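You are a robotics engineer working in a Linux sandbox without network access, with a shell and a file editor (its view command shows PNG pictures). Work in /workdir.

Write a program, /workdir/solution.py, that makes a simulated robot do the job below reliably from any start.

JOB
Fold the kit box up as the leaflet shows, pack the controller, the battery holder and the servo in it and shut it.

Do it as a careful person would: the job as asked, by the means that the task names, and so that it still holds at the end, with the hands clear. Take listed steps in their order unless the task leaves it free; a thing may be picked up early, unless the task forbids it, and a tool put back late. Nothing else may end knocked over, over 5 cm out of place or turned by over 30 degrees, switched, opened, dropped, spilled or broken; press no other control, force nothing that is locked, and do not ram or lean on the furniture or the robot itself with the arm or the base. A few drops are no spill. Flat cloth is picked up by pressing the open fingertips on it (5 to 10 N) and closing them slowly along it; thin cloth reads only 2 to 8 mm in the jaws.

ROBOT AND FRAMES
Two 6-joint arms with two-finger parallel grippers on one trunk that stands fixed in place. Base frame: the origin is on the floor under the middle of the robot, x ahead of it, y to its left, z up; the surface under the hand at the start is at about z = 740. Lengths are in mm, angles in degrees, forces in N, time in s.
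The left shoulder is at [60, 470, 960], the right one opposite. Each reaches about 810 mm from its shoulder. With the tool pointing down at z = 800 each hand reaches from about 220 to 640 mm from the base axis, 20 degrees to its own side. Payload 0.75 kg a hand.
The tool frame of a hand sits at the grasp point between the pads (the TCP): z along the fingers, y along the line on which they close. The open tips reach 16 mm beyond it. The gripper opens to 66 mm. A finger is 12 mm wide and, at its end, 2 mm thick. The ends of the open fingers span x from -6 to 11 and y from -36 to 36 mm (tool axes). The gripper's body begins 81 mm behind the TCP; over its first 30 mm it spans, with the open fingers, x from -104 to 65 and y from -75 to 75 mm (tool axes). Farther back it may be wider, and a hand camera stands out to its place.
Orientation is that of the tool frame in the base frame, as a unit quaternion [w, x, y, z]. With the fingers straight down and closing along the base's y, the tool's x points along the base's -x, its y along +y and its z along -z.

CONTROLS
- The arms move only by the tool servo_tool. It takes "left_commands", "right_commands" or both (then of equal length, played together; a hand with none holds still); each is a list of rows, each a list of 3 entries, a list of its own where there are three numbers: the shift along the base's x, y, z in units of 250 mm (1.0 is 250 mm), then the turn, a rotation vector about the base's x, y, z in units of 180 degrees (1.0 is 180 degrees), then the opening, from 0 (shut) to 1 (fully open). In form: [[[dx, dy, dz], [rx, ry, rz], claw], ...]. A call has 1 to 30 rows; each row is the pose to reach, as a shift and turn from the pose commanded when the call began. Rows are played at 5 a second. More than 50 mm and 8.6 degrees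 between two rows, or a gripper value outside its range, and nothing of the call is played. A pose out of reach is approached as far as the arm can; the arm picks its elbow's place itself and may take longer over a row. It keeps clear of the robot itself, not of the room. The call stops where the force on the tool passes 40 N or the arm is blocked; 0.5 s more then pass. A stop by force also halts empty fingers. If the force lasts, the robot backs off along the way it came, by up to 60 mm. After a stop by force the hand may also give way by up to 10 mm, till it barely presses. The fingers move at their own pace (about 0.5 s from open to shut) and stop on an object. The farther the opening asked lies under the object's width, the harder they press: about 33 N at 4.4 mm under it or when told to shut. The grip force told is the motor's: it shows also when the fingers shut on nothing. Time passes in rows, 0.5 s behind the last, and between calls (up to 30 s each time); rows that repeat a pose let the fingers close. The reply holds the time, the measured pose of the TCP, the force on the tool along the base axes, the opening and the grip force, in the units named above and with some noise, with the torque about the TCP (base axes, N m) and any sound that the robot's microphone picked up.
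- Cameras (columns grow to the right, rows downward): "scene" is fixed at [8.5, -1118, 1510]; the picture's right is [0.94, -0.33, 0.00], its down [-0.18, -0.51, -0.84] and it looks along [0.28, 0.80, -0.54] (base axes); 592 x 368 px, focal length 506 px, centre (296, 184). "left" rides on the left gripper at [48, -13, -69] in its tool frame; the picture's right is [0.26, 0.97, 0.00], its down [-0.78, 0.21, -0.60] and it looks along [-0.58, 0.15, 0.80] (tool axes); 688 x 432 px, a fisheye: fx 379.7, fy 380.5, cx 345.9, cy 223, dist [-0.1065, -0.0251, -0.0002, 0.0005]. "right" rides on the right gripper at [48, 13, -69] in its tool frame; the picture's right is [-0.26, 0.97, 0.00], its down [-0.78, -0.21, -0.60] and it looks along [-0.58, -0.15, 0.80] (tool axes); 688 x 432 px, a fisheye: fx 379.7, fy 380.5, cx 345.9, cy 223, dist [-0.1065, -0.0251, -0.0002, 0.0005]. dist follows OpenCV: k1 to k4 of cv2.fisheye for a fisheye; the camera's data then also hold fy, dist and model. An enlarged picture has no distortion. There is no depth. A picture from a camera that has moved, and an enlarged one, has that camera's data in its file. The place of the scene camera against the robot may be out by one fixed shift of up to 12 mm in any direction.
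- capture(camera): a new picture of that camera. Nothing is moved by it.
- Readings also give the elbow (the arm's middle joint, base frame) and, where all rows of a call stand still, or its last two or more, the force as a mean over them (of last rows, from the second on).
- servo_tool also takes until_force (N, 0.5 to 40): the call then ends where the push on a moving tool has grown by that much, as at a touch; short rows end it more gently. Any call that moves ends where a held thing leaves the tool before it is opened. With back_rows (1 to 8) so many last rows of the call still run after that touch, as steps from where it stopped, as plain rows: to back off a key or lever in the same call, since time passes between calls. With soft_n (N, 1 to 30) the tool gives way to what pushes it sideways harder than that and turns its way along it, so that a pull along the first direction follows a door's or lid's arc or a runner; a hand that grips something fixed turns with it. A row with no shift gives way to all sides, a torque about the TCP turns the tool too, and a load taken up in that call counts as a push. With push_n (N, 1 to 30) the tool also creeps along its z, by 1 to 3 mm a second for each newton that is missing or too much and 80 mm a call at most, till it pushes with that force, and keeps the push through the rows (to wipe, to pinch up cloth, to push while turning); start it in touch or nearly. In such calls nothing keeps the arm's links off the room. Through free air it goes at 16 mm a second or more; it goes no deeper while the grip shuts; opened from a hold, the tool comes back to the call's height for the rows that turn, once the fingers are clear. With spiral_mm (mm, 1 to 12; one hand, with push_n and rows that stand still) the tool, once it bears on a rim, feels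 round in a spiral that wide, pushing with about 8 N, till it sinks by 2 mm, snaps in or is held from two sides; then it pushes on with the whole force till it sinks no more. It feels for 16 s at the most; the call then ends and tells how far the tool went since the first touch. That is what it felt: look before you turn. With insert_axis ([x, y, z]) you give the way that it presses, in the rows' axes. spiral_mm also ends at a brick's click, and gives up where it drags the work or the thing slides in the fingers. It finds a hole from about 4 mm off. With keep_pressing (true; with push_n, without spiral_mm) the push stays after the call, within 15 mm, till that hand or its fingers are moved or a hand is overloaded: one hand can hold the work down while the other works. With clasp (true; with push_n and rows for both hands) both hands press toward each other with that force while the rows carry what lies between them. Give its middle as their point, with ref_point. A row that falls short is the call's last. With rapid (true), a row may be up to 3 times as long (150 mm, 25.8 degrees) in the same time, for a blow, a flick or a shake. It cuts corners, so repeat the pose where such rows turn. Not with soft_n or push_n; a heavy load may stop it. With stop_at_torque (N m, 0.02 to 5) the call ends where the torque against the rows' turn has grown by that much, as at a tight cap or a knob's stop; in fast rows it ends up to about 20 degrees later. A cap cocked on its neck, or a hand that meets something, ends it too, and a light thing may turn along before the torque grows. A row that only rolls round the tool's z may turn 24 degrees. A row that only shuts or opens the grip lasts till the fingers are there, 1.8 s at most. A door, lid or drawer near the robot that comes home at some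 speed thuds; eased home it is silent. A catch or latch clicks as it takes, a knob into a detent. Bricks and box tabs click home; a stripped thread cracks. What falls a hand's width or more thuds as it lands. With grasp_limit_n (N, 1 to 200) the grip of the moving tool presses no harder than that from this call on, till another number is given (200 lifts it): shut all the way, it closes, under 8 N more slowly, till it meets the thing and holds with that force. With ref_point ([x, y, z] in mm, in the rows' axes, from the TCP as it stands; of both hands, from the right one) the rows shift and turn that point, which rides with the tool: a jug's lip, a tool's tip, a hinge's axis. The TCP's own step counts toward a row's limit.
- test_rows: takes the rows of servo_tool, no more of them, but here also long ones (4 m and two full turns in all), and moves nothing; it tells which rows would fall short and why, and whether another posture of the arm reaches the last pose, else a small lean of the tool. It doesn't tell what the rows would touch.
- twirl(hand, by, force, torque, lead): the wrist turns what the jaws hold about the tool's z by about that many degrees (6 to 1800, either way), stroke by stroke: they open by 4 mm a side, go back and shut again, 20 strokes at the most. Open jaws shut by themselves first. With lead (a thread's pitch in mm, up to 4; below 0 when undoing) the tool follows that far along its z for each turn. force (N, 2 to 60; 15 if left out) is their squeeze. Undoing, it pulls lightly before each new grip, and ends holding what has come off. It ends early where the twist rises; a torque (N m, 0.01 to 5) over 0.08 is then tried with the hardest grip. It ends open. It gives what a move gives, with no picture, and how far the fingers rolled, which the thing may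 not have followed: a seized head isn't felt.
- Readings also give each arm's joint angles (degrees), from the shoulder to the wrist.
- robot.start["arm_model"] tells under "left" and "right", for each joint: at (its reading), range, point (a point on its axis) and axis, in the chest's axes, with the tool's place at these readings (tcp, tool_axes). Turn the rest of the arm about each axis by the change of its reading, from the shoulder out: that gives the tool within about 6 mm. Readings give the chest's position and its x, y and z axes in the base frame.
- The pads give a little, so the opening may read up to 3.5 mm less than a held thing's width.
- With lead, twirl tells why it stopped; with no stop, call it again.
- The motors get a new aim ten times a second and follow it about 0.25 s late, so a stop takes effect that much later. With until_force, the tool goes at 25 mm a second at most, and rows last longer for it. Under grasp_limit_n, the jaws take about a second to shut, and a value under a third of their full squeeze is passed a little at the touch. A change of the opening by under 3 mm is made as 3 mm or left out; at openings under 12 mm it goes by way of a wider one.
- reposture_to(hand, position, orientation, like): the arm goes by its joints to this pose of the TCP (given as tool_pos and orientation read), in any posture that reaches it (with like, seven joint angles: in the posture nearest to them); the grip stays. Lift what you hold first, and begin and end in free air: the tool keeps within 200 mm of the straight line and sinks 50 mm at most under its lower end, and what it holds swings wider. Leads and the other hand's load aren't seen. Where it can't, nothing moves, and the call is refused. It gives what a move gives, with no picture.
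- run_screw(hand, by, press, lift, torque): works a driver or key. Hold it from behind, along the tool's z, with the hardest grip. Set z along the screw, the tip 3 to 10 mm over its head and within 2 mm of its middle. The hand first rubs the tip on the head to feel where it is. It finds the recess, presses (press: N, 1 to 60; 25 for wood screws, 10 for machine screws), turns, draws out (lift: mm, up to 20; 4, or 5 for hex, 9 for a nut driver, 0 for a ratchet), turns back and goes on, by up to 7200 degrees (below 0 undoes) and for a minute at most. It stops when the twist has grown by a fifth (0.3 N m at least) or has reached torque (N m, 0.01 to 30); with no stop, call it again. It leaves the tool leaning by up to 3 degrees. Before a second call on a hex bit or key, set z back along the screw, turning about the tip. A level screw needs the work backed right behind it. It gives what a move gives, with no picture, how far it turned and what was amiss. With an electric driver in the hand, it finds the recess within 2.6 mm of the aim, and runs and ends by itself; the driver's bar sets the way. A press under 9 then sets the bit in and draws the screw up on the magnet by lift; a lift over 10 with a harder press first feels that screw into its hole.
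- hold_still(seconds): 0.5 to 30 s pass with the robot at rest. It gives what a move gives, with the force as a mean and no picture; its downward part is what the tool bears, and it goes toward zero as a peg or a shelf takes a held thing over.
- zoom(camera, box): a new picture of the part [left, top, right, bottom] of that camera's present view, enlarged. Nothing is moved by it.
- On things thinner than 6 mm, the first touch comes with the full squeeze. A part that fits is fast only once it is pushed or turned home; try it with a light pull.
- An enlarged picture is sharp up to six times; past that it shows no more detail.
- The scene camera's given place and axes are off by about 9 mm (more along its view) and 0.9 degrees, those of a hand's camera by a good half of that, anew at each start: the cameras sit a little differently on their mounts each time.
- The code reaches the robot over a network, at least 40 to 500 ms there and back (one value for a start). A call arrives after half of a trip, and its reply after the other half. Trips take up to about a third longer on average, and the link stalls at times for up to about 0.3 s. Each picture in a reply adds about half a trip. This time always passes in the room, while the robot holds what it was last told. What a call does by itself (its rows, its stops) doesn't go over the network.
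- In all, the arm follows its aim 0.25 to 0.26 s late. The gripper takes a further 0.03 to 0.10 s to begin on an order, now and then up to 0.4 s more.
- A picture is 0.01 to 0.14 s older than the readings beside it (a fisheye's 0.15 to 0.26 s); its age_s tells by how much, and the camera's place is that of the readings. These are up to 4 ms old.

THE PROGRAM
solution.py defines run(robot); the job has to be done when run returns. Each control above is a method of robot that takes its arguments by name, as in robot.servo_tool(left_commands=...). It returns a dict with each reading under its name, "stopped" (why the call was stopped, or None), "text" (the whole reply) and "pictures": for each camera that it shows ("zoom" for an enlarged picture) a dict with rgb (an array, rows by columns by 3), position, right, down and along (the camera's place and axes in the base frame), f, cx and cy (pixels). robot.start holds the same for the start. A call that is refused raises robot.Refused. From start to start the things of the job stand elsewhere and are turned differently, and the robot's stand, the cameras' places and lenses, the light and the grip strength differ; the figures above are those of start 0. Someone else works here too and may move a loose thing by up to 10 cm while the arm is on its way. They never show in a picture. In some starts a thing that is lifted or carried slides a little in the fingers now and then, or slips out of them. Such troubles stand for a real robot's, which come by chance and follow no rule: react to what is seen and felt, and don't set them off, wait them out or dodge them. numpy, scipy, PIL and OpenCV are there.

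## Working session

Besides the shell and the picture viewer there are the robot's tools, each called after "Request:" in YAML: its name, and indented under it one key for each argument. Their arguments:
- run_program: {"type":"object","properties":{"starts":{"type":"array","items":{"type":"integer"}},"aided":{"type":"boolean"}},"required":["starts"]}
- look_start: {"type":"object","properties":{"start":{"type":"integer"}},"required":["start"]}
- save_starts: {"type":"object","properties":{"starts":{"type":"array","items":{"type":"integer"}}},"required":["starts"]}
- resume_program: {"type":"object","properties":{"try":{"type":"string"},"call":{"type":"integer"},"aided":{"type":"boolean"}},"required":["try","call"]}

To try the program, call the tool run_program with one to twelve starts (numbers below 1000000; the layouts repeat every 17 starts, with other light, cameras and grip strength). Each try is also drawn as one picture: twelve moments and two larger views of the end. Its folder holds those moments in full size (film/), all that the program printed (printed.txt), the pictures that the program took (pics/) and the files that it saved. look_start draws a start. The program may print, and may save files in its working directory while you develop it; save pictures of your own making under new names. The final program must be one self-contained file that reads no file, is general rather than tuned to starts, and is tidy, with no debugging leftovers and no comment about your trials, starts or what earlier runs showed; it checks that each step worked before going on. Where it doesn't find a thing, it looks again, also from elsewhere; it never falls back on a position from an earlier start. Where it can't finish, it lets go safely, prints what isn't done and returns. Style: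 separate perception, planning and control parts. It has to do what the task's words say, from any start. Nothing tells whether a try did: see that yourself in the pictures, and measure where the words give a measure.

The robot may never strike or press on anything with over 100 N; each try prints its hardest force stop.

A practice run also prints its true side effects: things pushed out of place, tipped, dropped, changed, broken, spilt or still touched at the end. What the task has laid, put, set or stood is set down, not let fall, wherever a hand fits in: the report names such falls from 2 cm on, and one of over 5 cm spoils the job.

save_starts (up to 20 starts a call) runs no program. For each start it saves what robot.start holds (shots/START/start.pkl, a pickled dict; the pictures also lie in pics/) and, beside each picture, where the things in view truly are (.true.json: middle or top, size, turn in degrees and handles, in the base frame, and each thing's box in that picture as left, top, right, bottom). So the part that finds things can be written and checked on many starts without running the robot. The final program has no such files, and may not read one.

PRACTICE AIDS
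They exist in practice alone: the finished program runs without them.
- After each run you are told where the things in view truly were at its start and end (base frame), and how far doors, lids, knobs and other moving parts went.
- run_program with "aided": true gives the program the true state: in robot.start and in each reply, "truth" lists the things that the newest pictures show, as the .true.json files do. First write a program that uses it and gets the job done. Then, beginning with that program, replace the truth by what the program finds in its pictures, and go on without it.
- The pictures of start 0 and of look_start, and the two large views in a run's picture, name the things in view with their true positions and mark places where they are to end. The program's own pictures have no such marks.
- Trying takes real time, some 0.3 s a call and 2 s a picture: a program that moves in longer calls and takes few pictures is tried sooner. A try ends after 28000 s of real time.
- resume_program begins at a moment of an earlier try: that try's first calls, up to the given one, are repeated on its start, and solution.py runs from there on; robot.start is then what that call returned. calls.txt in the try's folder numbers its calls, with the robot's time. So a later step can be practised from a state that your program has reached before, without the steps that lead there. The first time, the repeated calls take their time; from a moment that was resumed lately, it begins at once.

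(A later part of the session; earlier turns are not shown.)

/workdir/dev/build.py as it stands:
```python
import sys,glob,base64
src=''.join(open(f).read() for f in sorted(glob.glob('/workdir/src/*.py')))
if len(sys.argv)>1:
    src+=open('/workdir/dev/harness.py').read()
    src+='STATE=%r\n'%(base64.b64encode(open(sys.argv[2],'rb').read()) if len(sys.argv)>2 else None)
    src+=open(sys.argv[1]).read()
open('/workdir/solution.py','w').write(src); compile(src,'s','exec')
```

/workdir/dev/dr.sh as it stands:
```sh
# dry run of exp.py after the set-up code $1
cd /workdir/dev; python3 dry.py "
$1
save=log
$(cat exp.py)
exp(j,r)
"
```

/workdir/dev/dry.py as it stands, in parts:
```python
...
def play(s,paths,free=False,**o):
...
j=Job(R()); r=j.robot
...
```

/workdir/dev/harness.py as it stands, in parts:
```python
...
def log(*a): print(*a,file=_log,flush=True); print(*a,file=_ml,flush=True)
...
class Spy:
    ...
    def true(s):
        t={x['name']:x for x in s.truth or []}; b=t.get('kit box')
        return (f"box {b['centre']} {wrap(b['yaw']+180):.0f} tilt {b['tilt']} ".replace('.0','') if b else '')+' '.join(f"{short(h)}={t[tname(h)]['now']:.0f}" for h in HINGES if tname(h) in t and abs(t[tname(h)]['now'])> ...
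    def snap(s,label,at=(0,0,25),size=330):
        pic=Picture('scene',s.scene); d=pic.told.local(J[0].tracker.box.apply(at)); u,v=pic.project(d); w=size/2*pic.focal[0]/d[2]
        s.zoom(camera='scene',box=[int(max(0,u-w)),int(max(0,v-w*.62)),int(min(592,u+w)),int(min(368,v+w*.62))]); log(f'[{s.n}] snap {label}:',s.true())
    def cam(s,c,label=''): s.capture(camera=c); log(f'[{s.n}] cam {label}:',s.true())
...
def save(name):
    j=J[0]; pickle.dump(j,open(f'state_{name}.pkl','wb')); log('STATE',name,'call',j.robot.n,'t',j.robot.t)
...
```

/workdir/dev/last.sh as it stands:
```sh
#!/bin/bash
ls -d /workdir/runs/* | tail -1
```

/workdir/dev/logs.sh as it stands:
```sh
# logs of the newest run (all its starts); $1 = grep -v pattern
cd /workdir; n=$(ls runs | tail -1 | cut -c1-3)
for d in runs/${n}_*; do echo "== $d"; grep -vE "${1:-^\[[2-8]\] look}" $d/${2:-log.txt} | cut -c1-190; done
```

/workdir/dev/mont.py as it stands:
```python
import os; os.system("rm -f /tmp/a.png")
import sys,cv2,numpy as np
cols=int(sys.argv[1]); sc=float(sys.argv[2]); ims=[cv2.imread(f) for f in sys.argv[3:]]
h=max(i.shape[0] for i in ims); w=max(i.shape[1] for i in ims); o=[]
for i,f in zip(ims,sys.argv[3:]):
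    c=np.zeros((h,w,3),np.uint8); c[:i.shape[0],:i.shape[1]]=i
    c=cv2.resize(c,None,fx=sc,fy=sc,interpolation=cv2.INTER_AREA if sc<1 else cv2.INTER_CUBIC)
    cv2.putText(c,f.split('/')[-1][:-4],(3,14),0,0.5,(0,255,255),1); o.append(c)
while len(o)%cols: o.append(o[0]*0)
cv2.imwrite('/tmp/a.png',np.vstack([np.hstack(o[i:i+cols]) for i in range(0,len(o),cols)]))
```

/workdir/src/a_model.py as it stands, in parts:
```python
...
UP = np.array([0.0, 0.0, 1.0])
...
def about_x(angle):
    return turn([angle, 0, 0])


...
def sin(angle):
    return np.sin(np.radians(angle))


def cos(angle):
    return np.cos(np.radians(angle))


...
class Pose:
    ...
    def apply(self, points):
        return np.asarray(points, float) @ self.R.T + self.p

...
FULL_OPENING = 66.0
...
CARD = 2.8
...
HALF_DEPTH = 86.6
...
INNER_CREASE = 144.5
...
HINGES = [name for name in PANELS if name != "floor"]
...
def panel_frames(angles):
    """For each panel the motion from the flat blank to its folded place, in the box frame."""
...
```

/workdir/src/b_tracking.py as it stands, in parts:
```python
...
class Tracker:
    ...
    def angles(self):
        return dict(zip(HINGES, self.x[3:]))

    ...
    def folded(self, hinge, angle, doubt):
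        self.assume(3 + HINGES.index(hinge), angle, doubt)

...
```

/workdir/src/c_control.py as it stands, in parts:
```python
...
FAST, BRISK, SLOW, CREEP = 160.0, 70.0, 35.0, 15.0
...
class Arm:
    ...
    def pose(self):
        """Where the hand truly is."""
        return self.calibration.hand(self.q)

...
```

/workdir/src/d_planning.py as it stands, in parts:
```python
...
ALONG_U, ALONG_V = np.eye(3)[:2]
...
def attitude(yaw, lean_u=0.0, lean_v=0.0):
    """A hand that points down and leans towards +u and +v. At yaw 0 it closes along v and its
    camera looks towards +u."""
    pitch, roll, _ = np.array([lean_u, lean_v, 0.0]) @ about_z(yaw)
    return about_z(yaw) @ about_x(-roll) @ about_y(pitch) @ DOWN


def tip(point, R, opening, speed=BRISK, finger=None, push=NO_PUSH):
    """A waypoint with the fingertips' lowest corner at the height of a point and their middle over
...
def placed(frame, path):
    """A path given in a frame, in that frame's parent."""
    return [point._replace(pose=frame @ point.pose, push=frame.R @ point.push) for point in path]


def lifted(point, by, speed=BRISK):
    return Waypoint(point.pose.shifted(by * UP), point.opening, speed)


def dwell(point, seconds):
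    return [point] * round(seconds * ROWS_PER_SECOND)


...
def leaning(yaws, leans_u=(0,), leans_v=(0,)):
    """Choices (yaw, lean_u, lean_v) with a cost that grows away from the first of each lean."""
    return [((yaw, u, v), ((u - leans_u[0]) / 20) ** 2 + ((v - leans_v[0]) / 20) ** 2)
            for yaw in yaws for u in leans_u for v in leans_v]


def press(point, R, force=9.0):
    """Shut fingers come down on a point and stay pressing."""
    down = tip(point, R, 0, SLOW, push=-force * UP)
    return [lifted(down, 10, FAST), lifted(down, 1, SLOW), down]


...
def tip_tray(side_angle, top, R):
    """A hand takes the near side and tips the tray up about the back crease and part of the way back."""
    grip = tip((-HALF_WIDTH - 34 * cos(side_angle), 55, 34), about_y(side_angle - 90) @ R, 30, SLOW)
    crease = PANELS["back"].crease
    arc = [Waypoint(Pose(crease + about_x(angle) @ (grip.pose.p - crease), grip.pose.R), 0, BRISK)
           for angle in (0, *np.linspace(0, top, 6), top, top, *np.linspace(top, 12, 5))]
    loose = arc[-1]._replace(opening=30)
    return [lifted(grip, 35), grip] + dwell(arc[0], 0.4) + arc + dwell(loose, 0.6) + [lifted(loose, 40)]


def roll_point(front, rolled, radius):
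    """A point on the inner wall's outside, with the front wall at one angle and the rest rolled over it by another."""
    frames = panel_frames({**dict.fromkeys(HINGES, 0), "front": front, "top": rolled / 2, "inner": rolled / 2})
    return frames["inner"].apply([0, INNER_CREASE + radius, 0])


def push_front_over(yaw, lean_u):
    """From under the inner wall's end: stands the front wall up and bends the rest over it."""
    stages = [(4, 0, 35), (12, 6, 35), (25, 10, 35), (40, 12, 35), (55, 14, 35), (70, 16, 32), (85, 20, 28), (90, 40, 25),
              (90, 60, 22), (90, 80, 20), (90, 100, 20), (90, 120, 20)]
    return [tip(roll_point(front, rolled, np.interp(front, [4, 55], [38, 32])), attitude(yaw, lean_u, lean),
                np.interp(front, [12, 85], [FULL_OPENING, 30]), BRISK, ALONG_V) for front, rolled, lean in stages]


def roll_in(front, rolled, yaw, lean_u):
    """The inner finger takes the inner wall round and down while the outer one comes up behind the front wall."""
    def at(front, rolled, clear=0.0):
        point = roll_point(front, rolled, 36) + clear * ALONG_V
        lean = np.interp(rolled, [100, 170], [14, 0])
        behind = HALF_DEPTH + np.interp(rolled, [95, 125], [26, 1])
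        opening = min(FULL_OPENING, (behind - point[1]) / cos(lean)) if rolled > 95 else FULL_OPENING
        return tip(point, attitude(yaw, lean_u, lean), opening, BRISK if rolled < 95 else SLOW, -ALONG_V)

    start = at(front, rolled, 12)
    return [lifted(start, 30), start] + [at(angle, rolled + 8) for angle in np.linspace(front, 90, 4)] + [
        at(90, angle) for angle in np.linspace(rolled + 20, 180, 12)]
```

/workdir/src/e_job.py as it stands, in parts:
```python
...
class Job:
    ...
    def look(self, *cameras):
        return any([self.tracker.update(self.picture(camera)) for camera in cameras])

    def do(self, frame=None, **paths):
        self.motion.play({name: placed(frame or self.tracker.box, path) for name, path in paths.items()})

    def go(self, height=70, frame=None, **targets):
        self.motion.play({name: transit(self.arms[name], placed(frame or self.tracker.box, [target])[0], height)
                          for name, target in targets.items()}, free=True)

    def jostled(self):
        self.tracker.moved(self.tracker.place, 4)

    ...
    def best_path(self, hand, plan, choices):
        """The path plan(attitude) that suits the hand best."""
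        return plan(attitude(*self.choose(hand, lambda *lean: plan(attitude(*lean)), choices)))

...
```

Request:
resume_program:
  try: "034_start14"
  call: 36
  aided: true

```text
start 14: the program ran to its end; ended at 160 s after 24 calls; force stops 0; side effects: kit box back is still touched; picture: runs/036_start14/film.png
truly, at the start (base frame, mm): kit box middle [388.0, -5.0, 741.0], turned 162.0 degrees; controller middle [630.0, 164.0, 750.0], turned 20.0 degrees; kit box inside top [388.0, -7.0, 743.0], turned 162.0 degrees; battery holder middle [434.0, 233.0, 750.0], turned -120.0 degrees; servo middle [321.0, 323.0, 750.0], turned 115.0 degrees; kit box back wall middle [354.0, -112.0, 741.0], turned to -0.0 degrees (shut 90.0, open 0.0); kit box right side middle [277.0, 31.0, 741.0], turned to 0.0 degrees (shut 90.0, open 0.0); kit box right back ear middle [243.0, -76.0, 741.0], turned to 0.0 degrees (shut 90.0, open 0.0); kit box front wall middle [422.0, 102.0, 741.0], turned to -0.0 degrees (shut 90.0, open 0.0); kit box left side middle [500.0, -41.0, 741.0], turned to 0.0 degrees (shut 90.0, open 0.0); kit box left back ear middle [466.0, -147.0, 741.0], turned to 0.0 degrees (shut 90.0, open 0.0); kit box right front ear middle [311.0, 138.0, 741.0], turned to -0.0 degrees (shut 90.0, open 0.0); kit box wall top middle [431.0, 130.0, 741.0], turned to -0.0 degrees (shut 90.0, open 0.0); kit box lid middle [321.0, -214.0, 741.0], turned to 0.0 degrees (shut 90.0, open 0.0); kit box inner wall middle [440.0, 157.0, 741.0], turned to -0.0 degrees (shut 90.0, open 0.0); kit box left front ear middle [534.0, 67.0, 741.0], turned to -0.0 degrees (shut 90.0, open 0.0)
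truly, at the end (base frame, mm): kit box middle [403.0, -63.0, 741.0], turned 175.0 degrees; controller middle [630.0, 164.0, 750.0], turned 20.0 degrees; kit box inside top [403.0, -65.0, 743.0], turned 175.0 degrees; battery holder middle [434.0, 233.0, 750.0], turned -120.0 degrees; kit box back wall middle [393.0, -175.0, 741.0], turned to -0.0 degrees (shut 90.0, open 0.0); kit box left front ear middle [478.0, 15.0, 772.0], turned to 86.4 degrees (shut 90.0, open 0.0); kit box right back ear middle [333.0, -140.0, 768.0], turned to 90.7 degrees (shut 90.0, open 0.0); kit box left back ear middle [464.0, -151.0, 772.0], turned to 91.5 degrees (shut 90.0, open 0.0); kit box lid middle [384.0, -282.0, 742.0], turned to 0.2 degrees (shut 90.0, open 0.0); kit box front wall middle [413.0, 48.0, 741.0], turned to -0.0 degrees (shut 90.0, open 0.0); kit box left side middle [499.0, -72.0, 767.0], turned to 78.8 degrees (shut 90.0, open 0.0); kit box wall top middle [415.0, 77.0, 742.0], turned to 0.3 degrees (shut 90.0, open 0.0); kit box right front ear middle [348.0, 25.0, 768.0], turned to 88.9 degrees (shut 90.0, open 0.0); kit box inner wall middle [418.0, 106.0, 742.0], turned to -0.0 degrees (shut 90.0, open 0.0); kit box left lid wing middle [490.0, -294.0, 742.0], turned to 0.1 degrees (shut 90.0, open 0.0); kit box right lid wing middle [277.0, -276.0, 742.0], turned to 0.3 degrees (shut 90.0, open 0.0)
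truly, parts that move: kit box back wall turns from 90 (shut) to 0 (open) degrees: -0 at the start, -0.1 to 0.1 on the way, -0 at the end; kit box right side turns from 90 (shut) to 0 (open) degrees: 0 at the start, 0 to 155.6 on the way, 88.7 at the end; kit box right back ear turns from 90 (shut) to 0 (open) degrees: 0 at the start, -61.3 to 154.8 on the way, 90.7 at the end; kit box front wall turns from 90 (shut) to 0 (open) degrees: -0 at the start, -0 to 0.2 on the way, -0 at the end; kit box left side turns from 90 (shut) to 0 (open) degrees: 0 at the start, 0 to 149.3 on the way, 78.8 at the end; kit box left back ear turns from 90 (shut) to 0 (open) degrees: 0 at the start, -37.9 to 155.7 on the way, 91.5 at the end; kit box right front ear turns from 90 (shut) to 0 (open) degrees: -0 at the start, -61.4 to 151.2 on the way, 88.9 at the end; kit box wall top turns from 90 (shut) to 0 (open) degrees: -0 at the start, -0 to 0.3 on the way, 0.3 at the end
```

```bash
cd /workdir; sh dev/logs.sh '~' moves.txt
```

```text
== runs/036_start14
  38 t90 l  [ -1 115   4] e [-0.6 -0.  -1. ] F [-10  11  17] w0.0 24N
  40 t97 r  [-66 -22  21] e [ 1.5  0.1 -0.3] F [-10 -13   6] w45.8 1N
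box [403, -63, 741] -5 tilt 0 fs=88 ffe=-17 fbe=-17 ns=89 nfe=-32 nbe=154
  42 t105 r  [-44 -73  78] e [ 2.7  0.5 -2. ] F [-2 -1 -9] w66.0 0N
[43] look r ok 189 0.93 [399.  -59.4  -4.3] T403,-63,-5 ffe=-12?/-17 fbe=-16/-17 ns=90/89 nbe=90/91
  45 t114 r  [ 70 -24  23] e [ 1.9 -1.3  0.9] F [-13 -14   2] w45.8 0N
box [403, -63, 742] -5 tilt 0 fs=84 ffe=-17 fbe=156 ns=89 nfe=-32 nbe=91
  47 t122 r  [ 48 -71  79] e [ 1.9  2.4 -0.8] F [-3 -2 -8] w65.8 0N
[48] look r ok 94 0.80 [400.5 -61.1  -4.3] T403,-63,-5 fs=82/83 ffe=-16/-17 fbe=75?/92
STATE back_ears call 48 t 122.2
  50 t127 r  [   0 -117    4] e [ 0.4 -1.7  0.2] F [ 6  5 20] w0.0 25N
  52 t134 l  [-61  26  27] e [ 2.3 -1.3  1.7] F [-7  9  5] w45.8 0N
box [403, -63, 741] -5 tilt 0 fs=83 fbe=92 ns=89 nfe=151 nbe=91
  54 t142 l  [-48  74  81] e [-1.5 -1.7 -2.3] F [-2  1 -7] w65.6 0N
[55] look l ok 198 0.85 [400.1 -59.6  -4.6] T403,-63,-5 fbe=75?/92 ns=90/89 nfe=89/89
  57 t151 l  [63 27 26] e [-0.7  0.1  0.4] F [-18  18   4] w46.2 0N
box [403, -63, 741] -5 tilt 0 fs=84 ffe=147 fbe=92 nfe=89 nbe=91
  59 t159 l  [46 74 80] e [-0.7 -1.3 -3.2] F [-3  3 -8] w66.0 0N
[60] look l ok 101 0.75 [403.  -60.   -4.7] T403,-63,-5 fs=82/79 ffe=75?/86 fbe=75?/92
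STATE front_ears call 60 t 159.2
```

```bash
cd /workdir; python3 - <<'EOF'
s=open('src/d_planning.py').read()
a=s.index("def roll_point")
s=s[:a]+'''def roll_point(front, rolled, radius):
    """A point on the inner wall's outside, with the front wall at one angle and the rest rolled over it by another."""
    top = min(0.67 * rolled, 90)
    frames = panel_frames({**dict.fromkeys(HINGES, 0), "front": front, "top": top, "inner": rolled - top})
    return frames["inner"].apply([0, INNER_CREASE + radius, 0])


def raise_front(yaw, lean_u):
    """The outer finger goes under the inner wall's end, stands the front wall up and comes back."""
    def at(front, rolled, radius):
        return tip(roll_point(front, rolled, radius), attitude(yaw, lean_u, 35), FULL_OPENING, BRISK, ALONG_V)

    beside = at(2, 0, 64)
    under = [lifted(beside, 60), beside, at(3, 0, 38)]
    there = [at(front, 4 + front / 8, np.interp(front, [4, 55], [38, 32])) for front in np.linspace(12, 86, 7)]
    return under, there + there[-2:-5:-1]


def roll_in(front, rolled, yaw, lean_u):
    """The inner finger takes the inner wall round and down while the outer one comes up behind the front wall."""
    def at(front, rolled, clear=0.0):
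        point = roll_point(front, rolled, 34) + clear * ALONG_V
        lean = np.interp(front + rolled, [90, 150, 200, 260], [35, 18, 14, 0])
        behind = HALF_DEPTH + np.interp(rolled, [100, 130], [26, 1])
        opening = np.interp(rolled, [20, 90], [45, FULL_OPENING]) if rolled < 100 else (behind - point[1]) / cos(lean)
        push = np.interp(rolled, [15, 40, 100, 170], [0, 6, 5, 0])
        return tip(point, attitude(yaw, lean_u, lean), min(opening, FULL_OPENING), SLOW, -ALONG_V, -push * UP)

    slack = 17 * max(0.0, sin(79 - front - rolled))
    start = at(front, rolled, slack + 14)
    rise = [at(front + part * (86 - front), rolled + part * 14, slack * (1 - part))._replace(speed=BRISK)
            for part in np.linspace(0, 1, 5)]
    return [lifted(start, 30), start] + rise + [at(87, angle) for angle in np.linspace(rolled + 28, 180, 14)]
'''
open('src/d_planning.py','w').write(s)
EOF
cat > dev/exp.py <<'EOF'
def exp(j,r):
    p=j.best_path('left',partial(tip_tray,j.tracker.angles['near side'],45),leaning((90,-90),(0,),(25,15)))
    j.go(left=p[0]); j.do(left=p); log(r.true())
    under,up=raise_front(0,0)
    j.go(110,left=under[0]); j.do(left=under)
    hold = press((0, -30, CARD), attitude(-80, 0, -30),12)
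    j.go(40,right=lifted(hold[0],10)); j.do(right=hold); j.jostled(); j.tracker.folded('back',10,6)
    j.do(left=up); j.tracker.folded('front',35,20)
    for h in ('top','inner'): j.tracker.folded(h,0,2)
    j.go(0,left=roll_in(41,0,0,0)[0]._replace(opening=66)); j.look('left'); save('raised')
    A=j.tracker.angles
    p=roll_in(A['front'],0,0,-10)
    j.do(left=p[:7]); r.cam('left')
    j.do(left=p[7:10]); r.cam('left')
    j.do(left=p[10:13]); r.cam('left')
    j.do(left=p[13:17]); r.cam('left')
    j.do(left=p[17:]); r.cam('left'); r.snap('in',(0,80,35),260)
EOF
sh dev/dr.sh "at((403,-60,-4),fs=80,ns=90,ffe=88,nfe=88,fbe=90,nbe=90); hold = press((0, -115, CARD), attitude(-75, 0, -10)); j.go(right=hold[-1],left=tip((40,80,76),attitude(0),66))"; python3 dev/build.py dev/exp.py runs/036_start14/state_front_ears.pkl
```

```text
3s <module>:2 | l 603 | r 550
      chose [90  0 25]
6s exp:6 | l 581
14s exp:6 | l 521
17s exp:8 | l 474
19s exp:8 | l 444
22s exp:10 | r 431
23s exp:10 | r 432
28s exp:11 | l 505
30s exp:13 | l 452
34s exp:16 | l 450
36s exp:17 | l 487
38s exp:18 | l 503
39s exp:19 | l 527 HANDS 36
42s exp:20 | l 544 HANDS 25
```

Request:
resume_program:
  try: "036_start14"
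  call: 60
  aided: true

```text
start 14: the program ran to its end; ended at 168 s after 3 calls; force stops 1, the hardest at 40 N; side effects: kit box back is still touched; kit box right side is still touched; picture: runs/037_start14/film.png
truly, at the start (base frame, mm): kit box middle [388.0, -5.0, 741.0], turned 162.0 degrees; controller middle [630.0, 164.0, 750.0], turned 20.0 degrees; kit box inside top [388.0, -7.0, 743.0], turned 162.0 degrees; battery holder middle [434.0, 233.0, 750.0], turned -120.0 degrees; servo middle [321.0, 323.0, 750.0], turned 115.0 degrees; kit box back wall middle [354.0, -112.0, 741.0], turned to -0.0 degrees (shut 90.0, open 0.0); kit box right side middle [277.0, 31.0, 741.0], turned to 0.0 degrees (shut 90.0, open 0.0); kit box right back ear middle [243.0, -76.0, 741.0], turned to 0.0 degrees (shut 90.0, open 0.0); kit box front wall middle [422.0, 102.0, 741.0], turned to -0.0 degrees (shut 90.0, open 0.0); kit box left side middle [500.0, -41.0, 741.0], turned to 0.0 degrees (shut 90.0, open 0.0); kit box left back ear middle [466.0, -147.0, 741.0], turned to 0.0 degrees (shut 90.0, open 0.0); kit box right front ear middle [311.0, 138.0, 741.0], turned to -0.0 degrees (shut 90.0, open 0.0); kit box wall top middle [431.0, 130.0, 741.0], turned to -0.0 degrees (shut 90.0, open 0.0); kit box lid middle [321.0, -214.0, 741.0], turned to 0.0 degrees (shut 90.0, open 0.0); kit box inner wall middle [440.0, 157.0, 741.0], turned to -0.0 degrees (shut 90.0, open 0.0); kit box left front ear middle [534.0, 67.0, 741.0], turned to -0.0 degrees (shut 90.0, open 0.0)
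truly, at the end (base frame, mm): kit box middle [400.0, -76.0, 784.0], turned 176.0 degrees; controller middle [630.0, 164.0, 750.0], turned 20.0 degrees; kit box inside top [399.0, -79.0, 784.0], turned 176.0 degrees; kit box back wall middle [393.0, -178.0, 741.0], turned to 29.1 degrees (shut 90.0, open 0.0); kit box right front ear middle [343.0, -11.0, 846.0], turned to 88.6 degrees (shut 90.0, open 0.0); kit box right side middle [308.0, -83.0, 806.0], turned to 91.9 degrees (shut 90.0, open 0.0); kit box right back ear middle [332.0, -157.0, 765.0], turned to 90.1 degrees (shut 90.0, open 0.0); kit box left back ear middle [462.0, -168.0, 770.0], turned to 90.9 degrees (shut 90.0, open 0.0); kit box lid middle [386.0, -284.0, 742.0], turned to 0.3 degrees (shut 90.0, open 0.0); kit box front wall middle [406.0, 21.0, 838.0], turned to 0.0 degrees (shut 90.0, open 0.0); kit box wall top middle [408.0, 47.0, 852.0], turned to 0.3 degrees (shut 90.0, open 0.0); kit box left side middle [495.0, -95.0, 806.0], turned to 78.8 degrees (shut 90.0, open 0.0); kit box left lid wing middle [492.0, -295.0, 742.0], turned to 0.2 degrees (shut 90.0, open 0.0); kit box inner wall middle [410.0, 71.0, 866.0], turned to -0.0 degrees (shut 90.0, open 0.0); kit box right lid wing middle [279.0, -280.0, 742.0], turned to 0.3 degrees (shut 90.0, open 0.0); kit box left front ear middle [471.0, -22.0, 852.0], turned to 86.4 degrees (shut 90.0, open 0.0)
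truly, parts that move: kit box back wall turns from 90 (shut) to 0 (open) degrees: -0 at the start, -0.1 to 29.3 on the way, 29.1 at the end; kit box right side turns from 90 (shut) to 0 (open) degrees: 0 at the start, 0 to 92 on the way, 91.9 at the end; kit box right back ear turns from 90 (shut) to 0 (open) degrees: 0 at the start, -31.7 to 154.8 on the way, 90.1 at the end; kit box front wall turns from 90 (shut) to 0 (open) degrees: -0 at the start, -0 to 0.2 on the way, 0 at the end; kit box left side turns from 90 (shut) to 0 (open) degrees: 0 at the start, 0 to 87.6 on the way, 78.8 at the end; kit box left back ear turns from 90 (shut) to 0 (open) degrees: 0 at the start, -16.7 to 155.7 on the way, 90.9 at the end; kit box right front ear turns from 90 (shut) to 0 (open) degrees: -0 at the start, -31.7 to 151.2 on the way, 88.6 at the end; kit box wall top turns from 90 (shut) to 0 (open) degrees: -0 at the start, -0 to 0.3 on the way, 0.3 at the end
```

```bash
cd /workdir; sh dev/logs.sh '~' moves.txt;  d=$(sh dev/last.sh); cd dev; python3 mont.py 3 0.62 $(ls $d/c0*.jpg | tail -6)
```

```text
== runs/037_start14
  !! 63 stopped in row 2 (left hand): the force on the tool passed its limit at 40 N (the readings are from after the  []
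  63 t168 l  [-94   8 105] e [0. 0. 0.] F [  9 -11   6] w2.0 32N
do:1069 _p:1252 play:848 carry_on:863 Stopped('stopped in row 2 (left hand): the force on the tool passed its limit at 40 N (the readings are from after the stop); the commanded pose is now ls: cannot access '/workdir/runs/037_start14/c0*.jpg': No such file or directory
Traceback (most recent call last):
  File "/workdir/dev/mont.py", line 4, in <module>
    h=max(i.shape[0] for i in ims); w=max(i.shape[1] for i in ims); o=[]
ValueError: max() iterable argument is empty
```

View /tmp/a.png

```text
The path /tmp/a.png does not exist. Please provide a valid path.
```

```bash
cd /workdir; python3 - <<'EOF'
s=open('src/d_planning.py').read()
s=s.replace("grip.pose.R), 0, BRISK)\n","grip.pose.R), 0, BRISK,\n                    about_x(angle + 15) @ UP * angle / 16)\n")
s=s.replace("dwell(arc[0], 0.4)","dwell(arc[0], 0.6)")
open('src/d_planning.py','w').write(s)
s=open('src/e_job.py').read()
s=s.replace("""    def do(self, frame=None, **paths):
        self.motion.play({name: placed(frame or self.tracker.box, path) for name, path in paths.items()})
""","""    def do(self, frame=None, squeeze=200, **paths):
        self.motion.play({name: placed(frame or self.tracker.box, path) for name, path in paths.items()}, grasp_limit_n=squeeze)
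""")
open('src/e_job.py','w').write(s)
s=open('dev/exp.py').read()
s=s.replace("'],45)","'],42)").replace("j.do(left=p); log","j.do(left=p[:-9],squeeze=5); log(r.true()); j.do(left=p[-9:],squeeze=5); log")
open('dev/exp.py','w').write(s)
EOF
python3 dev/build.py dev/exp.py runs/036_start14/state_front_ears.pkl
```

```text
(no output)
```

Request:
resume_program:
  try: "036_start14"
  call: 60
  aided: true

```text
start 14: the program ran to its end; ended at 203 s after 22 calls; force stops 0; side effects: kit box is still touched; kit box front is still touched; kit box inner is still touched; picture: runs/038_start14/film.png
truly, at the start (base frame, mm): kit box middle [388.0, -5.0, 741.0], turned 162.0 degrees; controller middle [630.0, 164.0, 750.0], turned 20.0 degrees; kit box inside top [388.0, -7.0, 743.0], turned 162.0 degrees; battery holder middle [434.0, 233.0, 750.0], turned -120.0 degrees; servo middle [321.0, 323.0, 750.0], turned 115.0 degrees; kit box back wall middle [354.0, -112.0, 741.0], turned to -0.0 degrees (shut 90.0, open 0.0); kit box right side middle [277.0, 31.0, 741.0], turned to 0.0 degrees (shut 90.0, open 0.0); kit box right back ear middle [243.0, -76.0, 741.0], turned to 0.0 degrees (shut 90.0, open 0.0); kit box front wall middle [422.0, 102.0, 741.0], turned to -0.0 degrees (shut 90.0, open 0.0); kit box left side middle [500.0, -41.0, 741.0], turned to 0.0 degrees (shut 90.0, open 0.0); kit box left back ear middle [466.0, -147.0, 741.0], turned to 0.0 degrees (shut 90.0, open 0.0); kit box right front ear middle [311.0, 138.0, 741.0], turned to -0.0 degrees (shut 90.0, open 0.0); kit box wall top middle [431.0, 130.0, 741.0], turned to -0.0 degrees (shut 90.0, open 0.0); kit box lid middle [321.0, -214.0, 741.0],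 turned to 0.0 degrees (shut 90.0, open 0.0); kit box inner wall middle [440.0, 157.0, 741.0], turned to -0.0 degrees (shut 90.0, open 0.0); kit box left front ear middle [534.0, 67.0, 741.0], turned to -0.0 degrees (shut 90.0, open 0.0)
truly, at the end (base frame, mm): kit box middle [405.0, -63.0, 741.0], turned 175.0 degrees; controller middle [630.0, 164.0, 750.0], turned 20.0 degrees; kit box inside top [405.0, -65.0, 743.0], turned 175.0 degrees; battery holder middle [434.0, 233.0, 750.0], turned -120.0 degrees; kit box wall top middle [412.0, 20.0, 792.0], turned to 97.8 degrees (shut 90.0, open 0.0); kit box inner wall middle [411.0, 7.0, 768.0], turned to 59.6 degrees (shut 90.0, open 0.0); kit box front wall middle [412.0, 23.0, 767.0], turned to 90.2 degrees (shut 90.0, open 0.0); kit box back wall middle [395.0, -175.0, 745.0], turned to 8.4 degrees (shut 90.0, open 0.0); kit box left back ear middle [460.0, -151.0, 767.0], turned to 90.8 degrees (shut 90.0, open 0.0); kit box right back ear middle [335.0, -140.0, 767.0], turned to 90.0 degrees (shut 90.0, open 0.0); kit box left side middle [496.0, -71.0, 767.0], turned to 90.2 degrees (shut 90.0, open 0.0); kit box right side middle [314.0, -55.0, 767.0], turned to 90.3 degrees (shut 90.0, open 0.0); kit box lid middle [386.0, -280.0, 759.0], turned to -1.3 degrees (shut 90.0, open 0.0); kit box left lid wing middle [492.0, -293.0, 759.0], turned to 0.1 degrees (shut 90.0, open 0.0); kit box right lid wing middle [279.0, -274.0, 759.0], turned to 0.3 degrees (shut 90.0, open 0.0); kit box lid flap middle [377.0, -382.0, 771.0], turned to -0.0 degrees (shut 90.0, open 0.0)
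truly, parts that move: kit box back wall turns from 90 (shut) to 0 (open) degrees: -0 at the start, -0 to 36.4 on the way, 8.4 at the end; kit box right side turns from 90 (shut) to 0 (open) degrees: 0 at the start, 0 to 91.4 on the way, 90.3 at the end; kit box right back ear turns from 90 (shut) to 0 (open) degrees: 0 at the start, 0 to 90.7 on the way, 90 at the end; kit box front wall turns from 90 (shut) to 0 (open) degrees: -0 at the start, -0 to 91 on the way, 90.2 at the end; kit box left side turns from 90 (shut) to 0 (open) degrees: 0 at the start, 0 to 90.2 on the way, 90.2 at the end; kit box left back ear turns from 90 (shut) to 0 (open) degrees: 0 at the start, 0 to 91.5 on the way, 90.8 at the end; kit box right front ear turns from 90 (shut) to 0 (open) degrees: -0 at the start, -0 to 103.1 on the way, 89.7 at the end; kit box wall top turns from 90 (shut) to 0 (open) degrees: -0 at the start, -0 to 97.8 on the way, 97.8 at the end
```

```bash
cd /workdir; sh dev/logs.sh '~' moves.txt;  d=$(sh dev/last.sh); cd dev; python3 mont.py 3 0.62 $(ls $d/c0*.jpg | tail -6)
```

```text
== runs/038_start14
  62 t169 l  [-92  -6 122] e [ 0.1 -1.3  0.4] F [-12  19  -4] w2.8 6N
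box [402, -81, 794] -5 tilt 37 back=36 fs=79 fbe=91 ns=90 nfe=85 nbe=90
  63 t173 l  [-92  45 101] e [-0.5  0.  -3.7] F [-2  3 -8] w29.9 0N
box [403, -64, 753] -5 tilt 8 back=8 fs=79 fbe=91 ns=91 nfe=84 nbe=90
  65 t178 l  [  0 156  26] e [0.1 1.1 0.7] F [-12   7   5] w65.5 0N
  67 t182 r  [  0 -29   6] e [-0.3  0.9  0.4] F [-12 -13  22] w0.0 25N
  68 t186 l  [  2 115  91] e [ 2.  -0.3 -2.1] F [ 15 -11  -6] w65.6 0N
[70] look l ok 96 0.67 [401.4 -59.3  -4.1] T404,-63,-5 front=37/38 back=7/8 ffe=75?/86 fbe=75?/91
STATE raised call 70 t 187.9
  71 t193 l  [  2 106  81] e [ 1.6  2.1 -0.6] F [-11  13   1] w44.8 0N
[72] cam : box [404, -63, 741] -5 tilt 0 front=90 top=4 inner=3 back=8 fs=79 ffe=90 fbe=91 ns=89 nfe=90 nbe=90
  73 t196 l  [ 1 90 68] e [ 0.9  3.7 -4.7] F [-10  14   6] w52.8 0N
[74] cam : box [404, -63, 741] -5 tilt 0 front=91 top=34 inner=13 back=8 fs=79 ffe=95 fbe=91 ns=88 nfe=93 nbe=90
  75 t197 l  [ 1 86 50] e [ 0.6  4.7 -3. ] F [-8 14  7] w64.9 1N
[76] cam : box [404, -63, 741] -5 tilt 0 front=91 top=61 inner=25 back=8 fs=84 ffe=98 fbe=91 ns=88 nfe=103 nbe=90
  77 t199 l  [ 2 74 35] e [1.8 2.2 4.5] F [-14  20  11] w33.0 3N
[78] cam : box [404, -63, 741] -5 tilt 0 front=88 top=98 inner=26 back=8 fs=90 ffe=90 fbe=91 ns=90 nfe=90 nbe=90
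  !! 79 stopped in row 3 (left hand): the held thing left the tool; the commanded pose is now the measured one []
  80 t202 l  [ 3 80 31] e [ 3.2 -3.2 11.7] F [-13  17  12] w16.4 29N
[81] cam : box [405, -63, 741] -5 tilt 0 front=90 top=98 inner=60 back=8 fs=90 ffe=90 fbe=91 ns=90 nfe=90 nbe=90
[82] snap in: box [405, -63, 741] -5 tilt 0 front=90 top=98 inner=60 back=8 fs=90 ffe=90 fbe=91 ns=90 nfe=90 nbe=90
```

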